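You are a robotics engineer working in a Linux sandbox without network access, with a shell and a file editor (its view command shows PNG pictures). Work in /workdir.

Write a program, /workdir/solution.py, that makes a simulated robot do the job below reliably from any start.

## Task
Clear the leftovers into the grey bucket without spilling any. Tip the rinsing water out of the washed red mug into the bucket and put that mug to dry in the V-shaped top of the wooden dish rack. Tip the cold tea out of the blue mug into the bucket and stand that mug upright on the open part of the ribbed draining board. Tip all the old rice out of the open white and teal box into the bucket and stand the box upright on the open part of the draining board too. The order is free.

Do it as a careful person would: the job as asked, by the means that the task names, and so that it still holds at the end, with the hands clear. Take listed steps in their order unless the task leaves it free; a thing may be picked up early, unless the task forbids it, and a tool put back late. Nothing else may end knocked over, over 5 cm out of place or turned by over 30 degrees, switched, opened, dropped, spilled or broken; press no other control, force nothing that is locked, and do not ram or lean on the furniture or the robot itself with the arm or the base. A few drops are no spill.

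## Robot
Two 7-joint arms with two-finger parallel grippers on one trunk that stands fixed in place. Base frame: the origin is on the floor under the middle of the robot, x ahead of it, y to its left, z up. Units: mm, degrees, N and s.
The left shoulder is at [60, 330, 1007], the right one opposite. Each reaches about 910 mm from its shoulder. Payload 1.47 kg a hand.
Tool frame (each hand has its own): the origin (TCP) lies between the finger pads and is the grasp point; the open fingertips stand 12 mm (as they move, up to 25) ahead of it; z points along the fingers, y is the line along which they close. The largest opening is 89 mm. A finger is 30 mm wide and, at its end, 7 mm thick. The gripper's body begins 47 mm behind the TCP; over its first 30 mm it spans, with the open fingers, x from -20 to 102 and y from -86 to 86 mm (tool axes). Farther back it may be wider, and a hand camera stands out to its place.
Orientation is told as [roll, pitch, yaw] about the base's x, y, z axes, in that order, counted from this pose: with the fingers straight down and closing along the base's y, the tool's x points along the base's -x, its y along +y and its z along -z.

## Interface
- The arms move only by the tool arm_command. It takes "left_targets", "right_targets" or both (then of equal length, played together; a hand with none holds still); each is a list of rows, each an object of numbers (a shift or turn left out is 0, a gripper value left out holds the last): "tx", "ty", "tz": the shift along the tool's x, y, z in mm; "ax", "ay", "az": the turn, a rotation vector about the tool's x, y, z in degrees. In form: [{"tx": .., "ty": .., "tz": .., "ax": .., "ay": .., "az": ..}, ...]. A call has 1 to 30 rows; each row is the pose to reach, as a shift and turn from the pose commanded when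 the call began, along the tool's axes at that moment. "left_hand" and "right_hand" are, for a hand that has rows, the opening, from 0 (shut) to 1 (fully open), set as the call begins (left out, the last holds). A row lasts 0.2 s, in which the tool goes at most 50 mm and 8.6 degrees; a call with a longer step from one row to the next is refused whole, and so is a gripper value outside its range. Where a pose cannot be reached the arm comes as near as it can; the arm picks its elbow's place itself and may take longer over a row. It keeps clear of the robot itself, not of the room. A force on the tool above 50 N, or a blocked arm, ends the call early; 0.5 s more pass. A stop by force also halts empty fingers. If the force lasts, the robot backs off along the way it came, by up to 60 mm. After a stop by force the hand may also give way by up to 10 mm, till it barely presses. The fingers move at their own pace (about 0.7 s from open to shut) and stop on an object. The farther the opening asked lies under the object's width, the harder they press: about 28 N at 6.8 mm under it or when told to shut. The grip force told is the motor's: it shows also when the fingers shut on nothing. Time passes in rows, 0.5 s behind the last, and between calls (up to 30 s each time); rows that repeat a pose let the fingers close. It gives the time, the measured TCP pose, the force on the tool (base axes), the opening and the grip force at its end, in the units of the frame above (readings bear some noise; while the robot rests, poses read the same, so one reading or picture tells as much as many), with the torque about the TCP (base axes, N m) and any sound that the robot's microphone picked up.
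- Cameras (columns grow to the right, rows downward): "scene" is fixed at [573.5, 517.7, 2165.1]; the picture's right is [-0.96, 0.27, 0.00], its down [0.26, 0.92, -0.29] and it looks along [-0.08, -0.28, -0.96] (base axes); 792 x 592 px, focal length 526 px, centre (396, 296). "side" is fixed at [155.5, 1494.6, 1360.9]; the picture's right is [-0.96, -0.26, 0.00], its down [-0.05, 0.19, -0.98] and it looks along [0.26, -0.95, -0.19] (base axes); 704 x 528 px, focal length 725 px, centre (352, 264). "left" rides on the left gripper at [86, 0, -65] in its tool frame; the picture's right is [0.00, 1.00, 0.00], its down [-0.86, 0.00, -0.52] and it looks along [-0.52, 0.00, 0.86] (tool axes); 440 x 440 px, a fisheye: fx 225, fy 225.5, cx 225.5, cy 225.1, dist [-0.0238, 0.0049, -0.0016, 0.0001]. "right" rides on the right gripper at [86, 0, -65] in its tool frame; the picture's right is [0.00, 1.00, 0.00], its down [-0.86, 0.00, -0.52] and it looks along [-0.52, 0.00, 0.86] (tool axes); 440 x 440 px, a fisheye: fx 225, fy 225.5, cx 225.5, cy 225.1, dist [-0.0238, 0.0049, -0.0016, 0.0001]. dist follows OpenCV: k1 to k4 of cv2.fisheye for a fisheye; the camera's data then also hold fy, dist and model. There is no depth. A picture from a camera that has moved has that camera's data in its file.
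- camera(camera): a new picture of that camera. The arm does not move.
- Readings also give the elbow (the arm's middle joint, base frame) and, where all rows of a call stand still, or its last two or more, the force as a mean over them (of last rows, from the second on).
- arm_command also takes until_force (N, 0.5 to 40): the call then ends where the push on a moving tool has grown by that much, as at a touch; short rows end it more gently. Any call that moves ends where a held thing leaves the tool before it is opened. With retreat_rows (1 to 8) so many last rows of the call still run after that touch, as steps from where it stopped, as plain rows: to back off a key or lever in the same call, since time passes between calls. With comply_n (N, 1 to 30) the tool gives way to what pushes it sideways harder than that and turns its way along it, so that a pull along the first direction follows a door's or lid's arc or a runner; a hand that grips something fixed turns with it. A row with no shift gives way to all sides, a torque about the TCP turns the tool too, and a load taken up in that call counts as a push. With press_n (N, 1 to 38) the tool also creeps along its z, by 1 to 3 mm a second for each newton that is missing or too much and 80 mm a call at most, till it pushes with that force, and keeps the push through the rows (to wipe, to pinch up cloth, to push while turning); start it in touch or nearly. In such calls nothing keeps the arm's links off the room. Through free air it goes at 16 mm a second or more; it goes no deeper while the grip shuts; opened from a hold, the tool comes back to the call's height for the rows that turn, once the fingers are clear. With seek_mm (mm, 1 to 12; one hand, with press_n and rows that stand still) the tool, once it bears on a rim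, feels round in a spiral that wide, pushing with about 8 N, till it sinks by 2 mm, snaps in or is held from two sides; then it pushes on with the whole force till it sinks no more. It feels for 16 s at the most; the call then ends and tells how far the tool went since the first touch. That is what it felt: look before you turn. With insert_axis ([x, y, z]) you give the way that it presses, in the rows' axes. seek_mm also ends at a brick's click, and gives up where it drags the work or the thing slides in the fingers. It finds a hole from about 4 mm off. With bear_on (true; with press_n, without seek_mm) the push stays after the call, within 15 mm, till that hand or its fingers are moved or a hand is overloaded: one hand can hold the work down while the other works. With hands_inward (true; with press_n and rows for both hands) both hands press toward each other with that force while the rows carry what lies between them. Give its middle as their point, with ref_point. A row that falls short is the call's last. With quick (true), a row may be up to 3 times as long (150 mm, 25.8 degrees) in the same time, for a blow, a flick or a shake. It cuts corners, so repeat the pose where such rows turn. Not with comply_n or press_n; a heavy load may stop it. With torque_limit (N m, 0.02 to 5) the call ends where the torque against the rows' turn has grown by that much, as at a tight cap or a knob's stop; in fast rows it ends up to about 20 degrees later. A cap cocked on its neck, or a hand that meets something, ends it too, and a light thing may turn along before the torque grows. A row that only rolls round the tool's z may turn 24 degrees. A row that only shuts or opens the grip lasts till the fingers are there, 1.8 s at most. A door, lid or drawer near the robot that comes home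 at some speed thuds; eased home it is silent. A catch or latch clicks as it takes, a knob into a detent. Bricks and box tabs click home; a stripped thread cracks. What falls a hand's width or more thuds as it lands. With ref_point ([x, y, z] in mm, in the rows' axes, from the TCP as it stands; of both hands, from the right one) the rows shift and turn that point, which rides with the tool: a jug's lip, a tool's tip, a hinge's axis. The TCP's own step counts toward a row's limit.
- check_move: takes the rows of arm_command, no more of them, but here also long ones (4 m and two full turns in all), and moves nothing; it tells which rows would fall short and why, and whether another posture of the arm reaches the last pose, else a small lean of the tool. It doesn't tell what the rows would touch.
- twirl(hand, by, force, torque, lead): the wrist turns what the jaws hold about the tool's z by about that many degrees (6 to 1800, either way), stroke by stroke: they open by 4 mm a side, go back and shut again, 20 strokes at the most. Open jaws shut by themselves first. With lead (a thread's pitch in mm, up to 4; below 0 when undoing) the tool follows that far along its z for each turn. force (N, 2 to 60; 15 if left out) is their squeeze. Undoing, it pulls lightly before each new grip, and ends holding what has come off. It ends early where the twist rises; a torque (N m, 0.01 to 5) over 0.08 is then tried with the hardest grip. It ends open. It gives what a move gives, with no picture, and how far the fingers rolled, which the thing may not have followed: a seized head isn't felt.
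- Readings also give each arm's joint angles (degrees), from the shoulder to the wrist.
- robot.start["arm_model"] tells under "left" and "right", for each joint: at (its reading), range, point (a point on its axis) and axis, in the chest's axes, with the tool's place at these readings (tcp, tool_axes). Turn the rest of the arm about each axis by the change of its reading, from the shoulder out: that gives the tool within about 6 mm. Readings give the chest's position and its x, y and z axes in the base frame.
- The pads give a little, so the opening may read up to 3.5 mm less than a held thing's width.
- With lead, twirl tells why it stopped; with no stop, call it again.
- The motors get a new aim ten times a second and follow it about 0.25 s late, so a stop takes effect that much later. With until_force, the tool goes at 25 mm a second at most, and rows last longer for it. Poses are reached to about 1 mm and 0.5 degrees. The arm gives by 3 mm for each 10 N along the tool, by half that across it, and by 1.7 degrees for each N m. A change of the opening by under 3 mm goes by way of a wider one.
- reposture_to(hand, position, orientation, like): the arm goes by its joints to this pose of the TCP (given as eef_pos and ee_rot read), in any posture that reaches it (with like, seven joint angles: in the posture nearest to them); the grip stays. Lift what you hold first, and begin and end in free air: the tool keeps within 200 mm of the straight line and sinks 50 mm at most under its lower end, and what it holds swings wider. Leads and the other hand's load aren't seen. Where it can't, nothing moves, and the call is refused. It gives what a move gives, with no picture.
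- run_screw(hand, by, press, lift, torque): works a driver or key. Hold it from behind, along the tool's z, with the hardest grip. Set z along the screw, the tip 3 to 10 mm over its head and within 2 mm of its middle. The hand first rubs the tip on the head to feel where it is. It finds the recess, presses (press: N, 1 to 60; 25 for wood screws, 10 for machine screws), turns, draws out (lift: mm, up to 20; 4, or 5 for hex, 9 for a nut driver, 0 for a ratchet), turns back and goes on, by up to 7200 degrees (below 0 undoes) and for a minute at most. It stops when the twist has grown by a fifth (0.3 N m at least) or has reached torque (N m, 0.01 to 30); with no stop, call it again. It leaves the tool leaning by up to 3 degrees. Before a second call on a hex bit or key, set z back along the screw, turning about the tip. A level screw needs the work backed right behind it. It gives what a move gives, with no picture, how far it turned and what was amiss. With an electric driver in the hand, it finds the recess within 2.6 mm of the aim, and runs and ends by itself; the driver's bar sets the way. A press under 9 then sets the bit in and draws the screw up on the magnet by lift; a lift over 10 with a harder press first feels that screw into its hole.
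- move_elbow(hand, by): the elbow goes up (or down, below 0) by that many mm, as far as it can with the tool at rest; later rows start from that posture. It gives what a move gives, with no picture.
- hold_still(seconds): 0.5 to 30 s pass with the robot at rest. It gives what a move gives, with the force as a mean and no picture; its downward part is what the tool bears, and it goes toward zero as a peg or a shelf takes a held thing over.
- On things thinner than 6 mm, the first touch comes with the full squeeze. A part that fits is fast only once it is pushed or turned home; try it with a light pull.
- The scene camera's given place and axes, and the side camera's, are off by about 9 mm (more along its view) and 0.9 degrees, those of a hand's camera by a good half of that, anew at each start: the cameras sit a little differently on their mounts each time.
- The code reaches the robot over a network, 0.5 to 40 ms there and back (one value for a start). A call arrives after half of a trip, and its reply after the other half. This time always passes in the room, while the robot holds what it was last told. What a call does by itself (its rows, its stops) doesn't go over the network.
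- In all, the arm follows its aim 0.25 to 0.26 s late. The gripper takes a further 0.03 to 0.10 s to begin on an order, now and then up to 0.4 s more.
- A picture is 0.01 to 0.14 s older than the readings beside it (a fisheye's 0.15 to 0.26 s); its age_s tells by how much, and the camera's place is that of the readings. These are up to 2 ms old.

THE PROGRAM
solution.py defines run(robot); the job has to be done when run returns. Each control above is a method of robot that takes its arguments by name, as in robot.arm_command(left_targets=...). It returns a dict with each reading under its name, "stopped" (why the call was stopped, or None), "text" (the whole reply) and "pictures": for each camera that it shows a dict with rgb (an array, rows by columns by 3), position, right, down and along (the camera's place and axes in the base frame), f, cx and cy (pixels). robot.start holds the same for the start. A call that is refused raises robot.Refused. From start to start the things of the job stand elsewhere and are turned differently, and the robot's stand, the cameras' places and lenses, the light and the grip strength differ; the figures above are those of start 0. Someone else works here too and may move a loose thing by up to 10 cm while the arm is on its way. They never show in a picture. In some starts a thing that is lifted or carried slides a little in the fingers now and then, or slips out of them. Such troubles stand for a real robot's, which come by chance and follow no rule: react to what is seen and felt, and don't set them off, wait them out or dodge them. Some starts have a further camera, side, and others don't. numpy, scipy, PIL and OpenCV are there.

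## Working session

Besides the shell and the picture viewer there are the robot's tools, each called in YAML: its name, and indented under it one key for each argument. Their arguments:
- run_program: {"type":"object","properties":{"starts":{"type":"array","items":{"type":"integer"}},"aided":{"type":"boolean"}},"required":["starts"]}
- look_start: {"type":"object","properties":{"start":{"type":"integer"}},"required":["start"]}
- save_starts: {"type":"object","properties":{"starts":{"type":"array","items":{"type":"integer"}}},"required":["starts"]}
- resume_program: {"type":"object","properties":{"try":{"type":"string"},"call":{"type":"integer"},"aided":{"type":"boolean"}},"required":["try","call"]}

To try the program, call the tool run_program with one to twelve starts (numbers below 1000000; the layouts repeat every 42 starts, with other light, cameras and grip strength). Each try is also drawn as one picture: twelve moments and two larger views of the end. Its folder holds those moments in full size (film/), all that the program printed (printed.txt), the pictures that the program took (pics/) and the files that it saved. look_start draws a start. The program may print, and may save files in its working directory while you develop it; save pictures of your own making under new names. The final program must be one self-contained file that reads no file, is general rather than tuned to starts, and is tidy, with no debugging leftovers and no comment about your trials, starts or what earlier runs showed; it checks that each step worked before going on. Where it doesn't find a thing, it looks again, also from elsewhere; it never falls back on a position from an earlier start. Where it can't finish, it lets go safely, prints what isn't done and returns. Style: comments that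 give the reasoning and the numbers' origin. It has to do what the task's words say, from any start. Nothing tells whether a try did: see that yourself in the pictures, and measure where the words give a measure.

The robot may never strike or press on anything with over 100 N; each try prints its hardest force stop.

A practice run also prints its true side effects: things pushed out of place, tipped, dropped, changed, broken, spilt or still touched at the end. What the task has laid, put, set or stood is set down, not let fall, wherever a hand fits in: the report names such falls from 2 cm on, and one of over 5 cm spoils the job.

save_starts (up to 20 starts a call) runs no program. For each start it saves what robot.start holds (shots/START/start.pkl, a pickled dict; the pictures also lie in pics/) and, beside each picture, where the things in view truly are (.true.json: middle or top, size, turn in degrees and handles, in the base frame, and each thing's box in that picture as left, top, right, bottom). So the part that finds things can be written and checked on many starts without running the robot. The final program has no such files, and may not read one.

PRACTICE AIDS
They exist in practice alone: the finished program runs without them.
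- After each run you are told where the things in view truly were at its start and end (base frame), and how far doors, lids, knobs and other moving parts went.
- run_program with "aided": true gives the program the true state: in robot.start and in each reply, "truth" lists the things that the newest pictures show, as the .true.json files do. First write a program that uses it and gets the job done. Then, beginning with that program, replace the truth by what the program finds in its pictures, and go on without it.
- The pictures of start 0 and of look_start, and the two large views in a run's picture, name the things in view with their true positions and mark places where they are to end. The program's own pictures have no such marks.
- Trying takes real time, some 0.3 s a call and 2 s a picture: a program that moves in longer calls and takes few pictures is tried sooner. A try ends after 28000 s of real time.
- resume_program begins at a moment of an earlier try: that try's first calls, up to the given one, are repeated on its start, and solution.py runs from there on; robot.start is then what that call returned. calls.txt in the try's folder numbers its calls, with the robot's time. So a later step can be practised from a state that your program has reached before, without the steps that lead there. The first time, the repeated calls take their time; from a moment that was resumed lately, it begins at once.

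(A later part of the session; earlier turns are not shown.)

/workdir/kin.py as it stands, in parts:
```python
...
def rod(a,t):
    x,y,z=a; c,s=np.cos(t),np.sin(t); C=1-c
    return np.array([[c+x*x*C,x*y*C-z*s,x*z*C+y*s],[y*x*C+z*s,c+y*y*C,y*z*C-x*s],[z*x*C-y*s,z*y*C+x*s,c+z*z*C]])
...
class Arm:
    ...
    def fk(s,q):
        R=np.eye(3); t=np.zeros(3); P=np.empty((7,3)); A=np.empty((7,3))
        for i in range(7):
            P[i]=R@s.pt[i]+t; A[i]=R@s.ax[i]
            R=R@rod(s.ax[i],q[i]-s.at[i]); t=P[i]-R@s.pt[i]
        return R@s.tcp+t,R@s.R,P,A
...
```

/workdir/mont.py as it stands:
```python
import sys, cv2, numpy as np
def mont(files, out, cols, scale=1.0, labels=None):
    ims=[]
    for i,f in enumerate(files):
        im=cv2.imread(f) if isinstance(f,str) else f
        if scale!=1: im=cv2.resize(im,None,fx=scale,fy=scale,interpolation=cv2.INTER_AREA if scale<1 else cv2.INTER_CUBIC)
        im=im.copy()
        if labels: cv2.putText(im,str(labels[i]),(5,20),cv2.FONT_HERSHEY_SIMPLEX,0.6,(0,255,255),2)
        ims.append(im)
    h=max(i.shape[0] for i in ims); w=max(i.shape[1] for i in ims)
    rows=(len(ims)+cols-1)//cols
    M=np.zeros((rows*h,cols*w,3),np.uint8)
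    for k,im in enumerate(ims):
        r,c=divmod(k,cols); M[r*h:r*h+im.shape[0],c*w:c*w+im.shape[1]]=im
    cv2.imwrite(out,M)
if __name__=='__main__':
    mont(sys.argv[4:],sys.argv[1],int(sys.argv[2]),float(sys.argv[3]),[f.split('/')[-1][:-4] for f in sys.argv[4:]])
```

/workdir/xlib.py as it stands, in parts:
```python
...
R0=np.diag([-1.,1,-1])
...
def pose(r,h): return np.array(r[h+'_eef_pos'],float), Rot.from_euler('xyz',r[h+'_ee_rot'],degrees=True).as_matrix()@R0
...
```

run_program:
  starts: [10]

```text
start 10: the program ran to its end; ended at 59 s after 43 calls; force stops 0; side effects: none; picture: runs/004_start10/film.png
truly, at the start (base frame, mm): mug middle [587.0, -211.0, 953.0], turned -76.0 degrees; bucket middle [547.0, 141.0, 869.0], turned -90.0 degrees; dish rack top [621.0, -461.0, 1056.0], turned -90.0 degrees; mug middle [338.0, 514.0, 951.0], turned -104.0 degrees; draining board top [545.0, -165.0, 905.0], turned -90.0 degrees; fragrant rice box middle [450.0, 587.0, 989.0], turned -78.0 degrees; bucket handle middle [414.0, 141.0, 975.0], turned to 93.0 degrees (shut 93.0, open -93.0); tap spout middle [714.0, -10.0, 1160.0], turned to -0.0 degrees (shut 0.0, open 40.0); tap lever middle [731.0, 9.0, 1010.0], turned to 0.0 degrees (shut 0.0, open 30.0); tap heat collar middle [731.0, -22.0, 975.0], turned to 0.0 degrees (shut 0.0, open 70.0)
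truly, at the end (base frame, mm): mug middle [587.0, -211.0, 953.0], turned -76.0 degrees; bucket middle [547.0, 141.0, 869.0], turned -90.0 degrees; dish rack top [621.0, -461.0, 1056.0], turned -90.0 degrees; mug middle [338.0, 514.0, 951.0], turned -104.0 degrees; draining board top [545.0, -165.0, 905.0], turned -90.0 degrees; fragrant rice box middle [450.0, 587.0, 989.0], turned -78.0 degrees; soap dispenser pump middle [590.0, 730.0, 1062.0], slid to -0.0 (shut 0.0, open 13.0); washing-up liquid cap middle [685.0, 665.0, 1120.0], turned -55.0 degrees; teaspoon middle [450.0, 685.0, 911.0], turned 5.0 degrees; soap dispenser middle [590.0, 720.0, 972.0], turned -90.0 degrees; washing-up liquid middle [685.0, 665.0, 1015.0], turned -55.0 degrees; spray bottle trigger middle [727.0, 828.0, 1129.0], turned to -0.0 degrees (shut 0.0, open 20.0); dish rack wing middle [626.0, -451.0, 1040.0], turned to -0.0 degrees (shut 72.0, open 0.0); small whisk middle [701.0, 482.0, 1004.0], turned -69.0 degrees; dish rack middle [621.0, -469.0, 1049.0], turned -90.0 degrees; table spoon middle [701.0, 493.0, 990.0], turned 129.0 degrees
truly, parts that move: bucket handle turns from 93 (shut) to -93 (open) degrees: 93 at the start, 93 to 93 on the way, 93 at the end; tap spout turns from 0 (shut) to 40 (open) degrees: -0 at the start, -0 to -0 on the way, -0 at the end; tap lever turns from 0 (shut) to 30 (open) degrees: 0 at the start, 0 to 0 on the way, 0 at the end; tap heat collar turns from 0 (shut) to 70 (open) degrees: 0 at the start, 0 to 0 on the way, 0 at the end; cup shelf turns from 85 (shut) to 0 (open) degrees: -0 at the start, -0 to -0 on the way, -0 at the end; dish rack wing turns from 72 (shut) to 0 (open) degrees: -0 at the start, -0 to -0 on the way, -0 at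 the end; soap dispenser pump slides from 0 (shut) to 13 (open) mm: -0 at the start, -0 to -0 on the way, -0 at the end; pepper mill head turns from 0 (shut) to 360 (open) degrees: -0 at the start, -0 to -0 on the way, -0 at the end
9] [   0.1   65.  -179.8] err 31.5 0.1 q [ -0.3 -89.7 -26.6 168.8 -18.3  35.1  -9.6] F [0.5, -0.1, -0.7] T [0.0, 0.0, 0.01] w 88.8 0.0 t 12.4
 right at [ 334.1 -428.3 1103.3] [   0.6   75.5 -179.2] err 46.2 9.5 q [   0.2 -115.9  -55.7  181.2  -57.    39.7    1.5] F [0.5, 1.0, -0.9] T [-0.03, -0.03, 0.0] w 88.8 0.0 t 13.6
 right at [ 364.  -428.9 1281.9] [   0.2   30.1 -179.8] err 56.0 9.9 q [ 30.3 -49.7 -21.9 108.6 -22.2  87.7   5.9] F [-0.5, 0.5, 0.6] T [-0.01, -0.01, -0.03] w 88.8 0.1 t 15.9
 right at [ 542.6 -262.3 1251.6] [ -2.3   7.3 -83.8] err 21.4 24.8 q [ 16.5  35.  -56.5  20.5  48.8 134.5 -96.3] F [0.1, -0.1, -0.5] T [-0.02, -0.02, 0.02] w 88.8 0.2 t 19.5
 right at [ 502.3 -120.5 1120.7] [ -5.3  14.1 154.4] err 42.4 25.3 q [ 103.9   56.7 -119.1  100.4   51.8   92.5   13.5] F [0.0, -0.1, -0.3] T [0.0, 0.0, 0.0] w 88.8 0.1 t 24.0
 right at [ 501.7  -75.7 1227.2] [  4.2   6.5 -34. ] err 63.3 25.4 q [  58.4   27.5  -62.3   46.4   36.   118.3 -129.5] F [0.7, 0.0, 0.7] T [0.02, -0.02, -0.02] w 88.8 0.1 t 30.0
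 right at [ 358.  -294.7 1288.6] [ -2.2   7.5 -84.2] err 70.0 25.3 q [ 75.5 -28.1 -41.9  76.3 -12.8 122.7 -66.4] F [0.5, -0.7, 0.1] T [0.0, 0.0, -0.02] w 88.8 0.1 t 32.6
 left at [ 479.9  520.7 1252.1] [0. 0. 0.] err 2.2 0.0 q [ 112.6  -42.2  -68.1   49.2  -57.5  132.4 -175.5] F [-0.5, 0.3, -0.2] T [0.0, 0.01, 0.04] w 88.5 0.1 t 35.3
 left at [ 420.   559.8 1199.6] [ 0.1  0.  60. ] err 0.4 0.1 q [  80.9  -47.1  -58.5   78.6  -46.6  120.7 -115.4] F [-0.5, 0.1, 0.5] T [0.04, -0.02, 0.01] w 88.5 0.0 t 38.0
 left at [ 400.1  519.4 1200.4] [  0.1   0.  120. ] err 0.7 0.1 q [ 64.  -37.6 -55.2  87.8 -32.7 112.3 -58.4] F [-0.4, -0.2, -0.1] T [0.02, -0.01, -0.02] w 88.5 0.0 t 40.8
 left at [ 399.9  520.2 1200.2] [  0.   -0.1 179.7] err 0.3 0.3 q [ 49.5 -27.1 -53.9  89.1 -22.6 106.5  -8.1] F [-0.8, -0.4, 0.6] T [0.01, 0.04, 0.0] w 88.5 0.0 t 43.5
 left at [ 449.1  139.6 1251. ] [ -0.1   0.  179.9] err 1.4 0.1 q [ 54.6   4.  -31.1  64.3   2.1 112.4  24.4] F [0.4, -0.1, 1.2] T [0.0, 0.04, 0.0] w 88.5 0.1 t 46.5
 left at [ 399.8  651.5 1250.3] [ -0.1   0.  179.9] err 1.5 0.1 q [  92.4  -24.  -105.3   51.1  -26.9  119.3  -28.3] F [0.0, -0.4, -0.4] T [0.0, -0.01, 0.03] w 88.5 0.1 t 50.0
 left at [ 399.5  649.2 1249.6] [ 0.  0. 90.] err 1.0 0.0 q [  89.9  -31.1  -89.1   50.9  -38.1  123.1 -112.2] F [0.1, 0.4, 0.3] T [-0.01, 0.03, -0.01] w 88.5 0.1 t 53.6
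grip 76.8 0.1 [0.4, -0.4, -0.1] None
grip 46.9 0.1 [-0.2, 0.5, -0.2] None
grip 0.0 22.7 [0.2, -0.3, -0.5] None
```

```bash
cd /workdir; ls runs/004_start10/pics/*.png | xargs -n1 basename | tr '\n' ' '; python3 - <<'E'
from mont import *
import glob
F=sorted(glob.glob('runs/004_start10/pics/*_right.png'))[1:9]
mont(F,'v/m1.png',4,1.1,[f[-13:-4] for f in F])
F=sorted(glob.glob('runs/004_start10/pics/*_side.png'))[1:]
mont(F[:2],'v/m2.png',2,1.3,[f[-13:-4] for f in F])
E
```

```text
000_left.png 000_right.png 000_scene.png 000_side.png 003_right.png 005_right.png 007_right.png 010_right.png 012_right.png 014_right.png 017_right.png 019_right.png 022_right.png 026_left.png 028_left.png 031_left.png 033_left.png 036_left.png 038_side.png 039_scene.png 041_side.png 044_side.png 045_left.png 047_side.png 048_left.png 050_side.png 051_left.png 
```

View /workdir/v/m1.png

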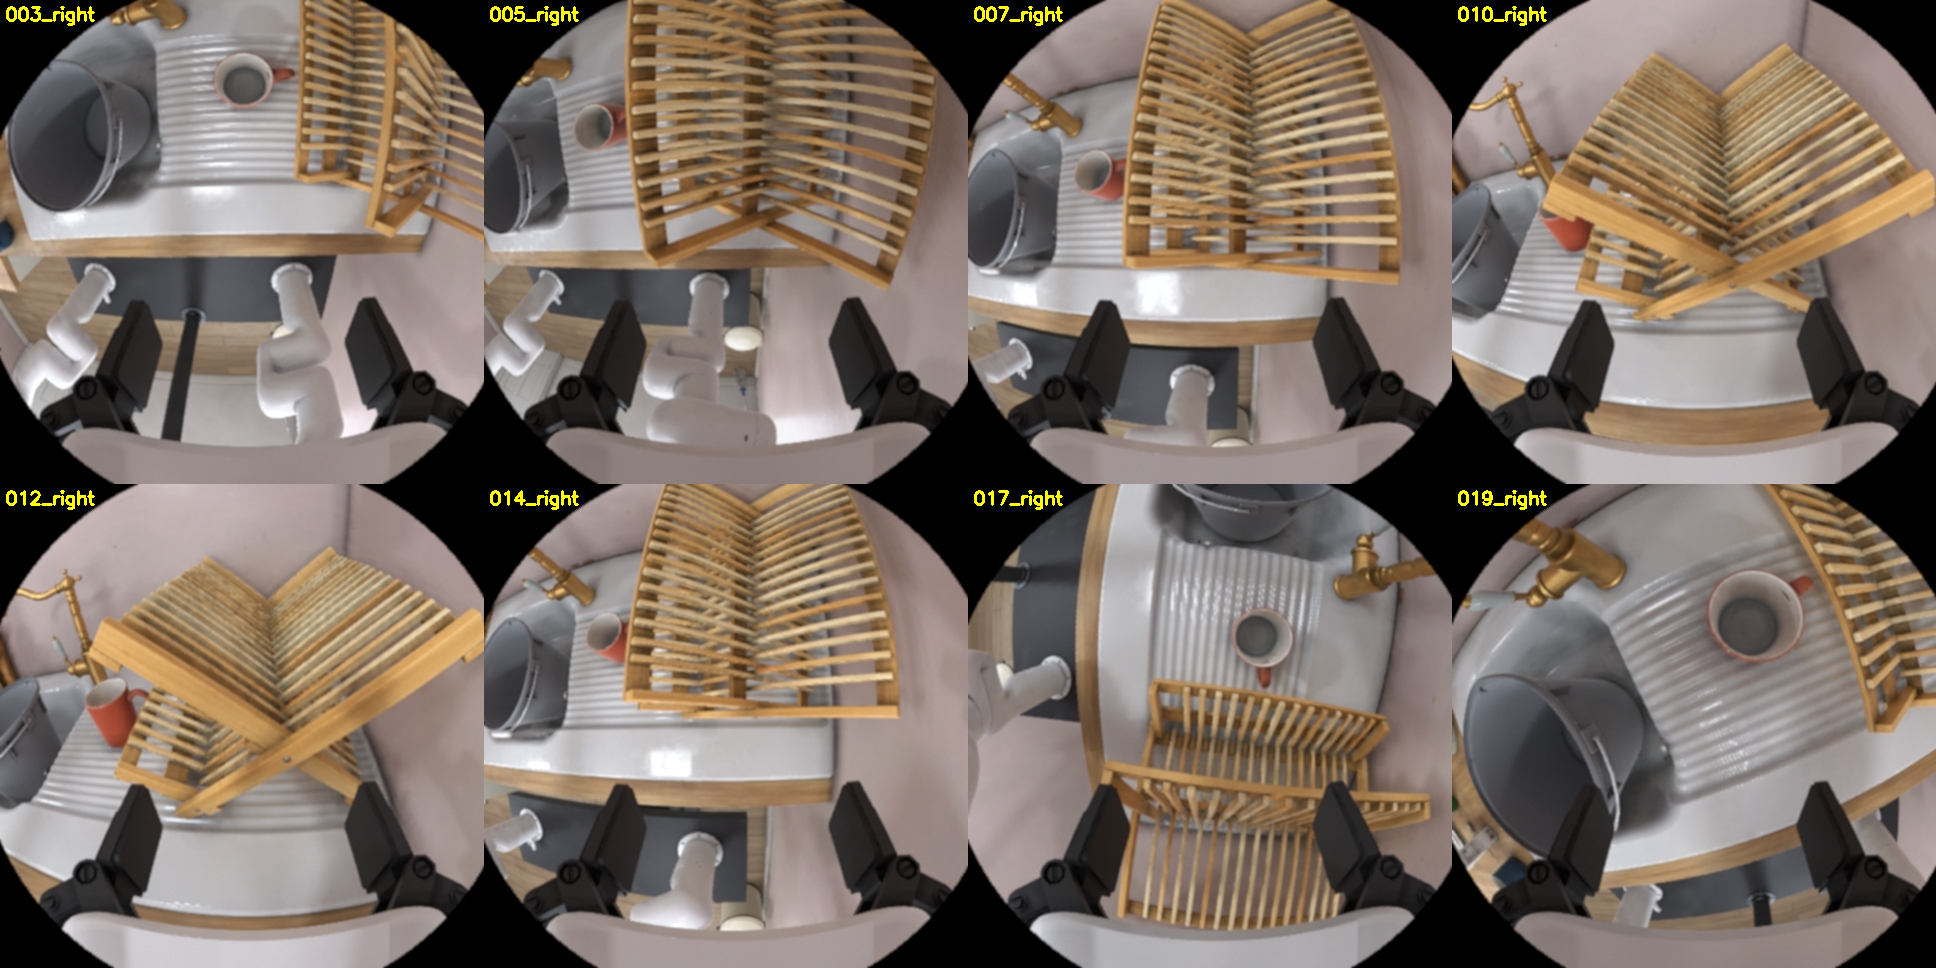

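View /workdir/v/m2.png

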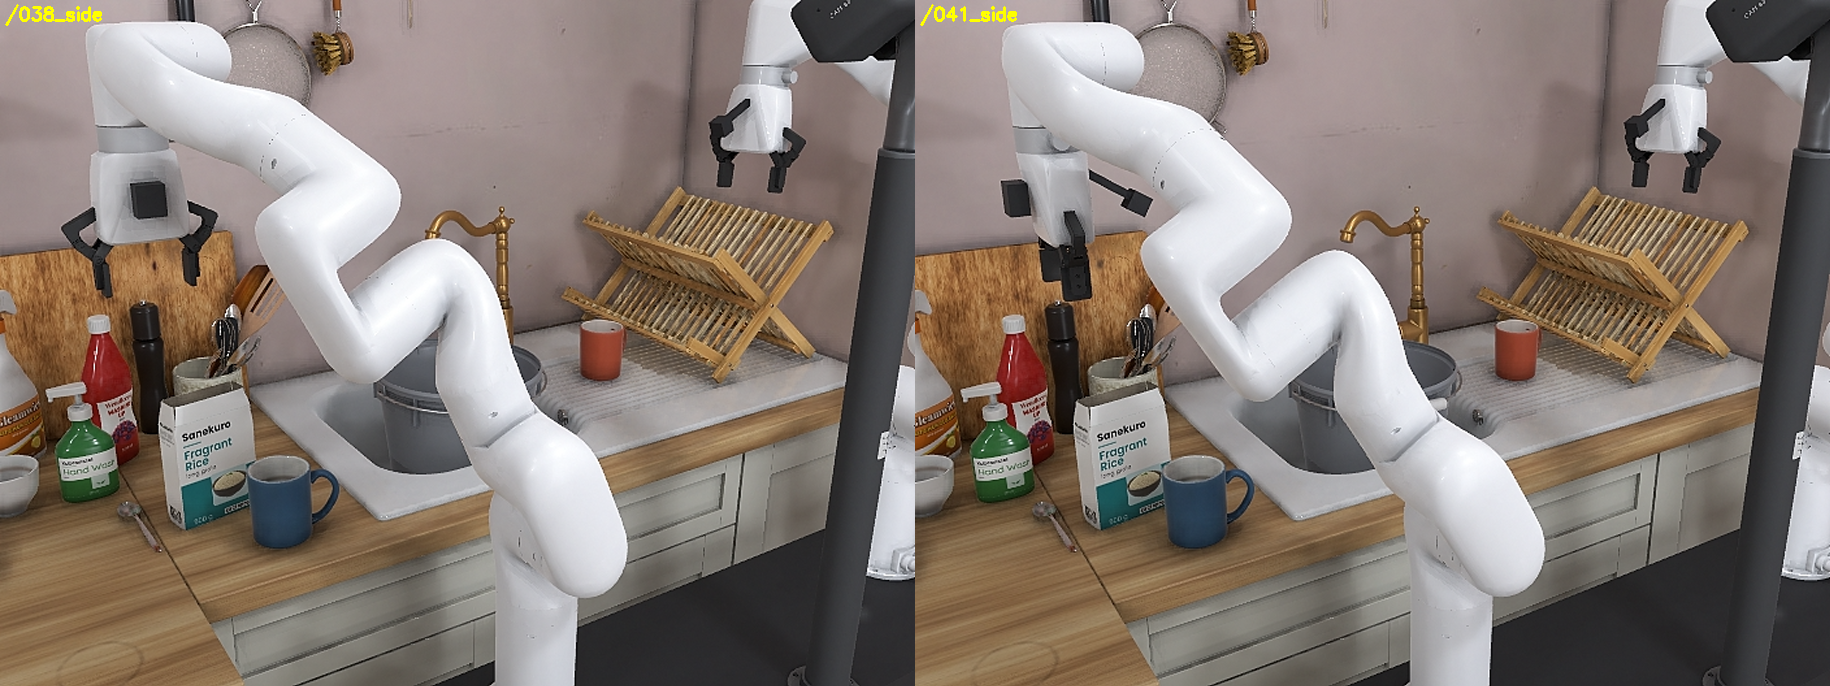

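```bash
cd /workdir
cat > vis.py <<'E'
import numpy as np, cv2, pickle
from scipy.spatial.transform import Rotation as Rot
from scipy.optimize import least_squares
class View:
    def __init__(s,pic,mount=None):
        s.rgb=pic['rgb']; s.p0=np.array(pic['position'],float)
        M=np.array([pic['right'],pic['down'],pic['along']],float).T
        u,_,vt=np.linalg.svd(M); s.R0=u@vt
        s.f=np.array([pic['f'],pic.get('fy',pic['f'])]); s.c=np.array([pic['cx'],pic['cy']]); s.k=pic.get('dist') if pic.get('model')=='fisheye' else None
        s.set(np.zeros(6) if mount is None else mount)
    def set(s,m):
        s.p=s.p0+s.R0@m[:3]; s.R=s.R0@Rot.from_rotvec(np.radians(m[3:])).as_matrix()
    def proj(s,P):
        c=(np.asarray(P,float)-s.p)@s.R
        if s.k is None: return c[...,:2]/np.maximum(c[...,2:],1e-3)*s.f+s.c
        r=np.maximum(np.hypot(c[...,0],c[...,1]),1e-9); t=np.arctan2(r,c[...,2]); t2=t*t; k=s.k
        d=t*(1+t2*(k[0]+t2*(k[1]+t2*(k[2]+t2*k[3]))))
        return c[...,:2]*(d/r)[...,None]*s.f+s.c
    def local(s,uv):
        n=(np.asarray(uv,float)-s.c)/s.f
        if s.k is None:
            d=np.concatenate([n,np.ones_like(n[...,:1])],-1); return d/np.linalg.norm(d,axis=-1,keepdims=True)
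        d=np.maximum(np.hypot(n[...,0],n[...,1]),1e-9); t=d.copy(); k=s.k
        for _ in range(6):
            t2=t*t; t=d/(1+t2*(k[0]+t2*(k[1]+t2*(k[2]+t2*k[3]))))
        return np.concatenate([n*(np.sin(t)/d)[...,None],np.cos(t)[...,None]],-1)
    def rays(s,uv): return s.local(uv)@s.R.T
    def onz(s,uv,z):
        d=s.rays(uv); return s.p+d*((z-s.p[2])/d[...,2])[...,None]
    def ortho(s,x0,x1,y0,y1,z,res=1.0,img=None):
        X,Y=np.meshgrid(np.arange(x1,x0,-res),np.arange(y1,y0,-res),indexing='ij')
        uv=s.proj(np.stack([X,Y,np.full_like(X,z,dtype=float)],-1)).astype(np.float32)
        return cv2.remap(s.rgb if img is None else img,uv[...,0],uv[...,1],cv2.INTER_CUBIC)
def pics(run,cam):
    log=pickle.load(open(f'/workdir/runs/{run}/log.pkl','rb'))
    return [o['pictures'][cam] for t,k,o in log if cam in o.get('pictures',{})]
def tri(views,uvs):
    A=np.zeros((3,3)); b=np.zeros(3)
    for v,uv in zip(views,uvs):
        d=v.rays(np.array(uv,float)); M=np.eye(3)-np.outer(d,d); A+=M; b+=M@v.p
    return np.linalg.solve(A,b)
def feats(v,sift):
    """SIFT in a virtual pinhole that looks straight down"""
    f=300.; n=760
    g=(np.arange(n)-n/2)/f
    look=v.R[:,2].copy(); look=0.35*look+0.65*np.array([0,0,-1.]); look/=np.linalg.norm(look)
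    r=np.cross(look,[1,0,0.]); r/=np.linalg.norm(r); d=np.cross(look,r)
    D=look+g[None,:,None]*r+g[:,None,None]*d
    uv=v.proj(v.p+D*100).astype(np.float32)
    m=np.zeros(v.rgb.shape[:2],np.uint8); cv2.circle(m,(225,225),228,255,-1); m[:4]=0;m[:,:4]=0;m[:,-4:]=0
    m[345:]=0; m[245:,:180]=0; m[245:,290:]=0
    im=cv2.remap(cv2.cvtColor(v.rgb,cv2.COLOR_RGB2GRAY),uv[...,0],uv[...,1],cv2.INTER_CUBIC)
    mk=cv2.remap(m,uv[...,0],uv[...,1],cv2.INTER_NEAREST)
    kp=sift.detect(im,mk)
    seen=set(); K=[]
    for k in kp:
        if k.pt not in seen: seen.add(k.pt); k.angle=0; K.append(k)
    K,des=sift.compute(im,K)
    pt=np.array([k.pt for k in K]); DD=look+((pt[:,0]-n/2)/f)[:,None]*r+((pt[:,1]-n/2)/f)[:,None]*d
    DD/=np.linalg.norm(DD,axis=1)[:,None]
    return DD@v.R,des
def calib(views,verbose=True):
    sift=cv2.SIFT_create(contrastThreshold=0.012,enable_precise_upscale=True)
    F=[feats(v,sift) for v in views]; bf=cv2.BFMatcher(); I=[];J=[];A=[];B=[]
    for i in range(len(views)):
        for j in range(i):
            if np.linalg.norm(views[i].p-views[j].p)<30: continue
            for a,b in bf.knnMatch(F[i][1],F[j][1],k=2):
                if a.distance<0.75*b.distance: I.append(i);J.append(j);A.append(F[i][0][a.queryIdx]);B.append(F[j][0][a.trainIdx])
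    I,J,A,B=map(np.array,(I,J,A,B)); R0=np.array([v.R0 for v in views]); p0=np.array([v.p0 for v in views])
    def res(m):
        R=R0@Rot.from_rotvec(np.radians(m[3:])).as_matrix(); p=p0+R0@m[:3]
        a=np.einsum('nij,nj->ni',R[I],A); b=np.einsum('nij,nj->ni',R[J],B); t=p[J]-p[I]
        na=np.cross(t,a); nb=np.cross(t,b)
        return 225*np.sum(na*b,1)/np.sqrt((na**2).sum(1)+(nb**2).sum(1))
    m=np.zeros(6); sig=np.array([5,5,5,.5,.5,.5])
    for sc in (6,2,0.7,0.3):
        for _ in range(4):
            w=1/(1+(res(m)/sc)**2)
            r=least_squares(lambda m:np.r_[w*res(m)/0.3,m/sig],m); m=r.x
    e=res(m); sd=np.sqrt(np.diag(np.linalg.inv(r.jac.T@r.jac)))
    if verbose: print('matches',len(e),'inl',(abs(e)<0.7).sum(),'med',np.median(abs(e)).round(2),'m',m.round(2),'sd',sd.round(2))
    return m
E
python3 - <<'E'
import sys,time; sys.path.insert(0,'/workdir')
from vis import *
np.set_printoptions(suppress=True,precision=2,linewidth=150)
P=pics('004_start10','right'); t=time.time(); calib([View(p) for p in P]); print(time.time()-t)
calib([View(p) for p in P[::2]]);calib([View(p) for p in P[1::2]])
calib([View(p) for p in pics('003_start10','right')[:5]])
P=pics('004_start10','left')[:7]; calib([View(p) for p in P]);calib([View(p) for p in P[::2]]);calib([View(p) for p in P[1::2]])
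E
```

```text
matches 1154 inl 301 med 4.0 m [-0.97  2.74  4.06  0.31 -0.46  0.62] sd [0.38 0.38 0.51 0.04 0.06 0.04]
5.768469572067261
matches 202 inl 36 med 11.31 m [-3.87  1.81 -1.45  0.44  0.21  0.56] sd [0.61 1.35 1.36 0.11 0.1  0.09]
matches 172 inl 45 med 4.86 m [-0.63  0.59  4.8   0.07 -0.49  0.19] sd [1.04 1.19 0.9  0.11 0.14 0.12]
matches 525 inl 187 med 1.51 m [-1.06  6.34  3.59  0.14 -0.5   0.76] sd [0.47 2.62 4.2  0.06 0.08 0.09]
matches 1909 inl 1069 med 0.48 m [ 4.76  3.83  2.77  0.14  0.07 -0.51] sd [0.15 2.56 4.23 0.02 0.02 0.02]
matches 503 inl 267 med 0.53 m [ 3.96  4.34  3.08  0.2   0.23 -0.52] sd [0.3  2.59 4.28 0.04 0.05 0.04]
matches 177 inl 78 med 1.21 m [ 6.44  6.41  3.88  0.42 -0.27 -0.4 ] sd [0.39 2.66 4.3  0.08 0.07 0.08]
```

```bash
cd /workdir; cat > draw.py <<'E'
from vis import *
from mont import mont
def big(v,k=2): return cv2.resize(cv2.cvtColor(v.rgb,cv2.COLOR_RGB2BGR),None,fx=k,fy=k,interpolation=cv2.INTER_CUBIC)
def line(im,v,P,col=(0,255,0),k=2,n=12):
    P=np.asarray(P,float)
    Q=np.concatenate([np.linspace(a,b,n) for a,b in zip(P[:-1],P[1:])])
    uv=(v.proj(Q)+0.5)*k-0.5
    cv2.polylines(im,[np.round(uv*16).astype(np.int32)],False,col,1,cv2.LINE_AA,4)
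def circ(c,r,n=48):
    a=np.linspace(0,2*np.pi,n); return np.array(c)+r*np.c_[np.cos(a),np.sin(a),0*a]
def grid(im,x1,y1,res,step=50):
    h,w=im.shape[:2]
    for x in range(int(x1//step*step),int(x1-h*res),-step):
        r=int((x1-x)/res); cv2.line(im,(0,r),(w,r),(0,255,255),1) if x%100==0 else cv2.line(im,(0,r),(20,r),(0,255,255),1); cv2.putText(im,str(x),(2,r-2),0,0.4,(0,0,255),1)
    for y in range(int(y1//step*step),int(y1-w*res),-step):
        c=int((y1-y)/res); cv2.line(im,(c,0),(c,h),(0,255,255),1) if y%100==0 else cv2.line(im,(c,0),(c,20),(0,255,255),1); cv2.putText(im,str(y),(c+2,12),0,0.4,(0,0,255),1)
E
python3 - <<'E'
import sys; sys.path.insert(0,'/workdir')
from draw import *
m=np.array([-1,2.7,4,.3,-.46,.62])
V=[View(p,m) for p in pics('004_start10','right')]
ims=[]
for i in (2,3,4,5,7,8):
    v=V[i]; im=big(v,1.5); k=1.5
    line(im,v,circ([582.4,-192.6,1000],39),k=k,n=2); line(im,v,circ([547,141,1002],133),k=k,n=2)
    for x in (621-206,621+206):
        line(im,v,[[x,-329,1150],[x,-461,1056],[x,-600,1193]],k=k)
    line(im,v,[[415,-461,1056],[827,-461,1056]],k=k)
    ims.append(im)
mont(ims,'/workdir/v/m1.png',3)
E
```

```text
(no output)
```

View /workdir/v/m1.png

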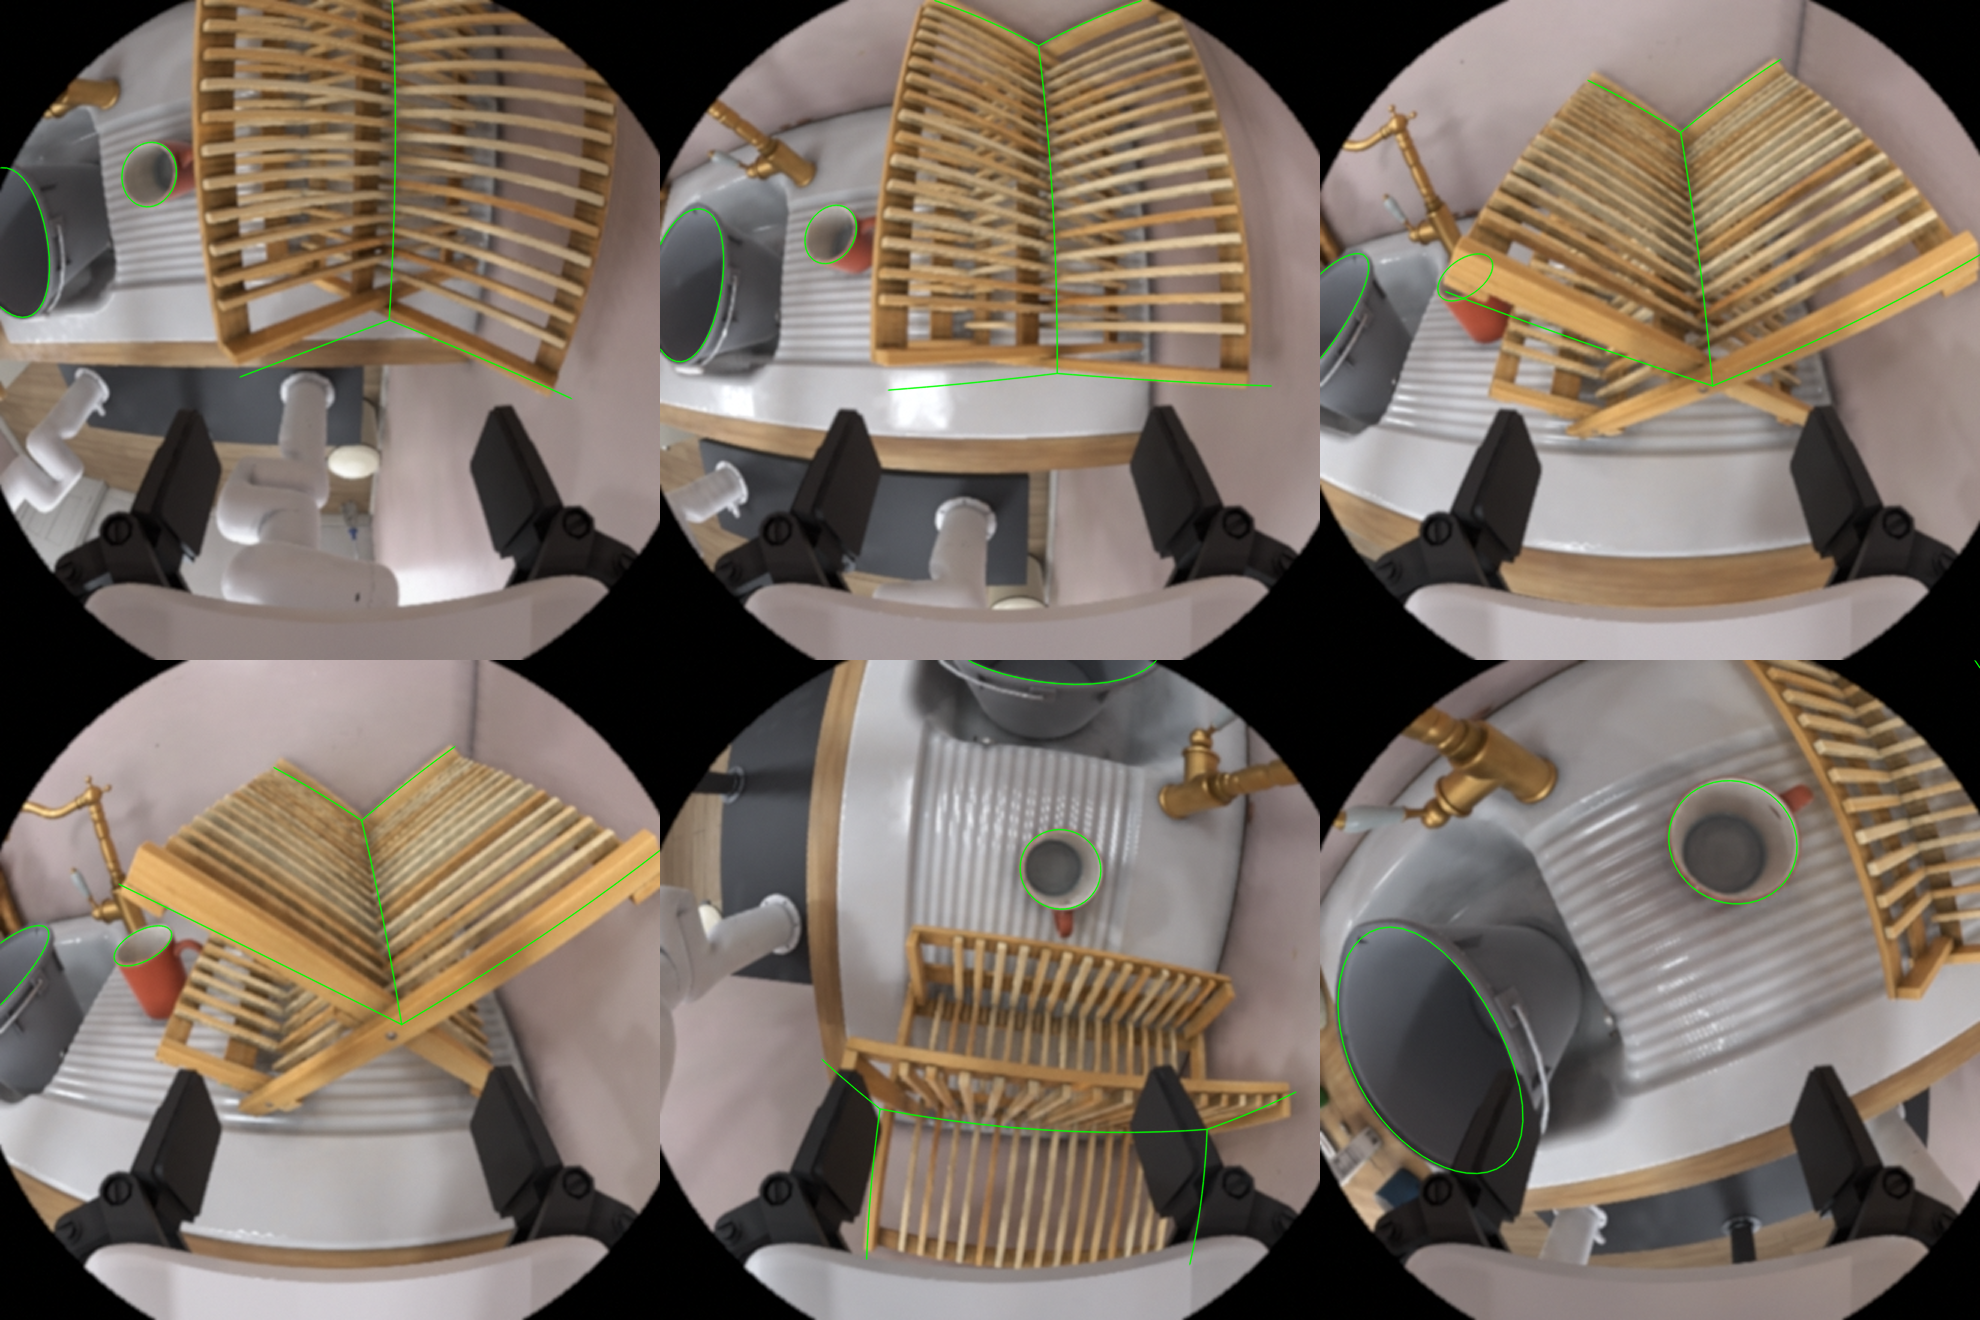

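```bash
cd /workdir; python3 - <<'E'
import sys; sys.path.insert(0,'/workdir')
from draw import *
np.set_printoptions(suppress=True,precision=1)
m=np.array([-1,2.7,4,.3,-.46,.62])
V=[View(p,m) for p in pics('004_start10','right')]
off={2:(0,0),3:(660,0),4:(1320,0),5:(0,660),7:(660,660),8:(1320,660)}
def T(n,d):
    vs=[V[i] for i in d]; uv=[(np.array(d[i])-off[i]+.5)/1.5-.5 for i in d]
    P=tri(vs,uv); print(n,P,P-[621,-461,0],[np.linalg.norm(v.proj(P)-u).round(1) for v,u in zip(vs,uv)])
T('near front top',{2:(240,360),3:(885,357),4:(1466,237),5:(142,843)})
T('far front top',{2:(553,390),3:(1240,382),4:(1969,233),5:(643,831)})
T('near back top',{4:(1593,73),5:(279,759),7:(1290,1099)})
T('far back top',{4:(1776,57),5:(453,745)})
T('shelf front',{7:(912,929),8:(1890,995),4:(1492,388),5:(156,1054)})
T('front foot near',{4:(1570,434),5:(243,1112)})
T('tap top',{4:(1395,107),5:(89,778)})
T('V front',{2:(392,283),3:(1057,330),4:(1710,335),5:(395,975)})
T('V back',{3:(1040,60),4:(1682,142),5:(363,830)})
T('corner top',{4:(1800,20),5:(476,670)})
L=[View(p,np.array([4.76,3.83,2.77,.14,.07,-.51])) for p in pics('004_start10','left')]
o=V[1].ortho(250,900,-750,250,905,1.0)[...,::-1].copy(); grid(o,900,250,1.0)
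o2=L[1].ortho(250,900,50,1000,905,1.0)[...,::-1].copy(); grid(o2,900,1000,1.0)
o3=L[5].ortho(250,900,-400,550,905,1.0)[...,::-1].copy(); grid(o3,900,550,1.0)
o4=L[2].ortho(250,900,50,1000,1074,1.0)[...,::-1].copy(); grid(o4,900,1000,1.0)
mont([o2,o,o4,o3],'/workdir/v/m1.png',2)
E
```

```text
near front top [ 438.5 -334.3 1160.7] [-182.5  126.7 1160.7] [np.float64(1.9), np.float64(2.4), np.float64(2.8), np.float64(2.4)]
far front top [ 420.5 -576.5 1186.5] [-200.5 -115.5 1186.5] [np.float64(2.8), np.float64(3.7), np.float64(1.8), np.float64(1.2)]
near back top [ 818.5 -337.8 1159.6] [ 197.5  123.2 1159.6] [np.float64(1.2), np.float64(1.7), np.float64(4.4)]
far back top [ 832.  -597.2 1194.3] [ 211.  -136.2 1194.3] [np.float64(0.9), np.float64(0.9)]
shelf front [ 440.7 -269.7  985.9] [-180.3  191.3  985.9] [np.float64(1.4), np.float64(1.1), np.float64(2.4), np.float64(1.0)]
front foot near [ 430.4 -330.7  904.4] [-190.6  130.3  904.4] [np.float64(0.4), np.float64(0.5)]
tap top [ 722.3  -77.9 1207.5] [ 101.3  383.1 1207.5] [np.float64(0.7), np.float64(0.6)]
V front [ 455.2 -462.2 1055.7] [-165.8   -1.2 1055.7] [np.float64(0.1), np.float64(0.7), np.float64(1.4), np.float64(0.9)]
V back [ 805.8 -462.8 1045.9] [ 184.8   -1.8 1045.9] [np.float64(0.1), np.float64(0.4), np.float64(0.3)]
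corner top [ 510.8 -504.9 1252.8] [-110.2  -43.9 1252.8] [np.float64(4.5), np.float64(3.9)]
```

View /workdir/v/m1.png

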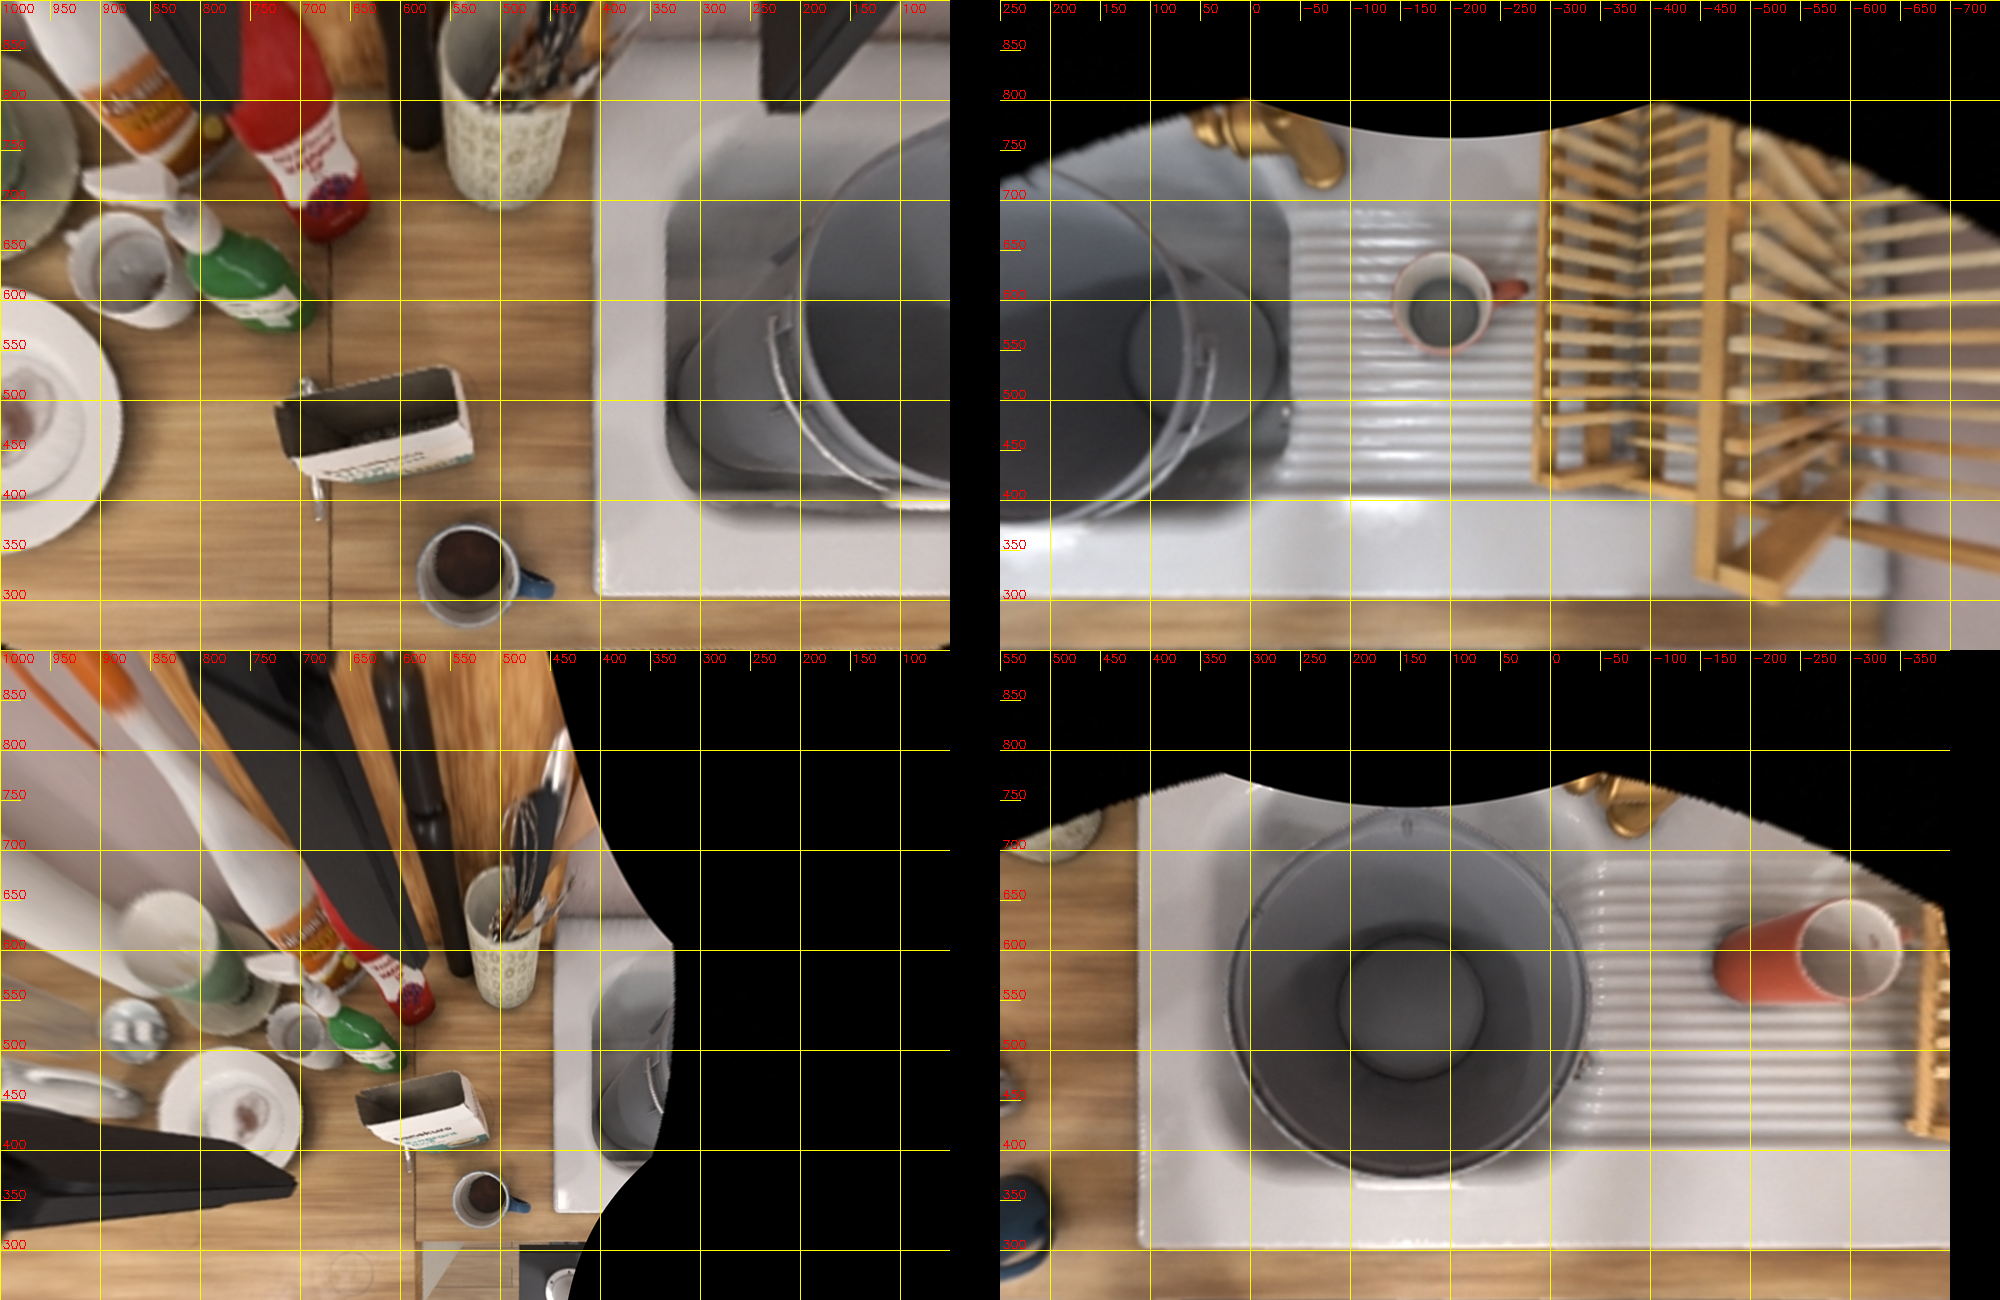

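```bash
cd /workdir
cat > body.py <<'E'
import numpy as np
from kin import *
def frames(arm,q):
    """link frames, identity at q=0"""
    if not hasattr(arm,'z'):
        p,R,P,A=arm.fk(np.zeros(7)); arm.z=(p,R,P,A)
    p,R,P,A=arm.z; out=[]; Q=np.eye(3); t=np.zeros(3)
    for i in range(7):
        c=Q@P[i]+t; Q=Q@rod(A[i],q[i]); t=c-Q@P[i]; out.append((Q,t))
    return out
E
python3 - <<'E'
import sys; sys.path.insert(0,'/workdir')
from draw import *; from body import *; from xlib import pose
log=pickle.load(open('/workdir/runs/004_start10/log.pkl','rb'))
A={h:Arm(log[0][2],h) for h in ('left','right')}
# link spheres at zero pose rel. to shoulder: link, x,y,z,r
S=[(0,0,0,-200,50),(0,0,0,-120,50),(0,0,0,-50,50),(0,0,0,0,50),(1,0,70,0,50),(1,0,70,60,48),(1,0,35,115,48),(1,0,0,165,46),(2,0,0,215,46),(2,25,-35,255,44),(2,52,-65,293,44),(2,52,-15,293,44),(3,52,30,293,44),(3,52,65,293,44),(3,20,45,345,42),(3,-15,15,390,40),(3,-25,0,445,40),(4,-25,0,500,40),(4,-25,35,555,32),(4,-25,65,600,30),(4,-25,60,636,38),(5,-25,0,636,38),(5,-63,0,636,38),(5,-101,0,636,40),(5,-101,0,680,40),(6,-101,0,725,40)]
ims=[]; last=log[0][2]
for t,k,o in log:
    if 'left_eef_pos' in o: last=o
    if t=='cam' and k['camera'] in('side',) and len(ims)<2:
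        v=View(o['pictures'][k['camera']]); im=big(v,1.4)
        for h in A:
            F=frames(A[h],np.radians(last[h+'_joint angles'])); sh=A[h].z[2][0]
            for l,x,y,z,r in S:
                c=F[l][0]@(sh+[x,y,z])+F[l][1]; uv=v.proj(c)*1.4; d=(c-v.p)@v.R[:,2]
                cv2.circle(im,tuple(int(a) for a in uv),int(r*v.f[0]/d*1.4),(0,200,0),1,cv2.LINE_AA)
        ims.append(im)
mont(ims,'/workdir/v/m1.png',2)
# gripper ortho views
ims=[]; n=0
for t,k,o in log:
    if 'left_eef_pos' in o: last=o
    if t=='cam' and k['camera']=='side':
        v=View(o['pictures']['side']); p,R=pose(last,'left'); print(R.T@(v.p-p),last['left_grip_width'])
        ax=1 if n==0 else 0; n+=1
        if n>2: continue
        U,Z=np.meshgrid(np.arange(-130,130,.4),np.arange(-300,40,.4))
        uv=v.proj(p+U[...,None]*R[:,ax]+Z[...,None]*R[:,2]).astype(np.float32)
        im=cv2.remap(v.rgb[...,::-1].copy(),uv[...,0],uv[...,1],cv2.INTER_CUBIC)
        for u in range(-100,101,50): cv2.line(im,(int((u+130)/.4),0),(int((u+130)/.4),900),(0,255,255),1)
        for z in range(-250,1,50): cv2.line(im,(0,int((z+300)/.4)),(900,int((z+300)/.4)),(0,255,255),1)
        ims.append(im)
mont(ims,'/workdir/v/m2.png',2,0.8)
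E
```

```text
[-1105.4  -245.1  -290.5] 88.5
[-248.8 1104.7 -291.6] 88.5
[-248.7 1104.6 -291.7] 76.8
[-248.7 1104.6 -291.7] 46.9
[-248.7 1104.6 -291.7] 0.0
```

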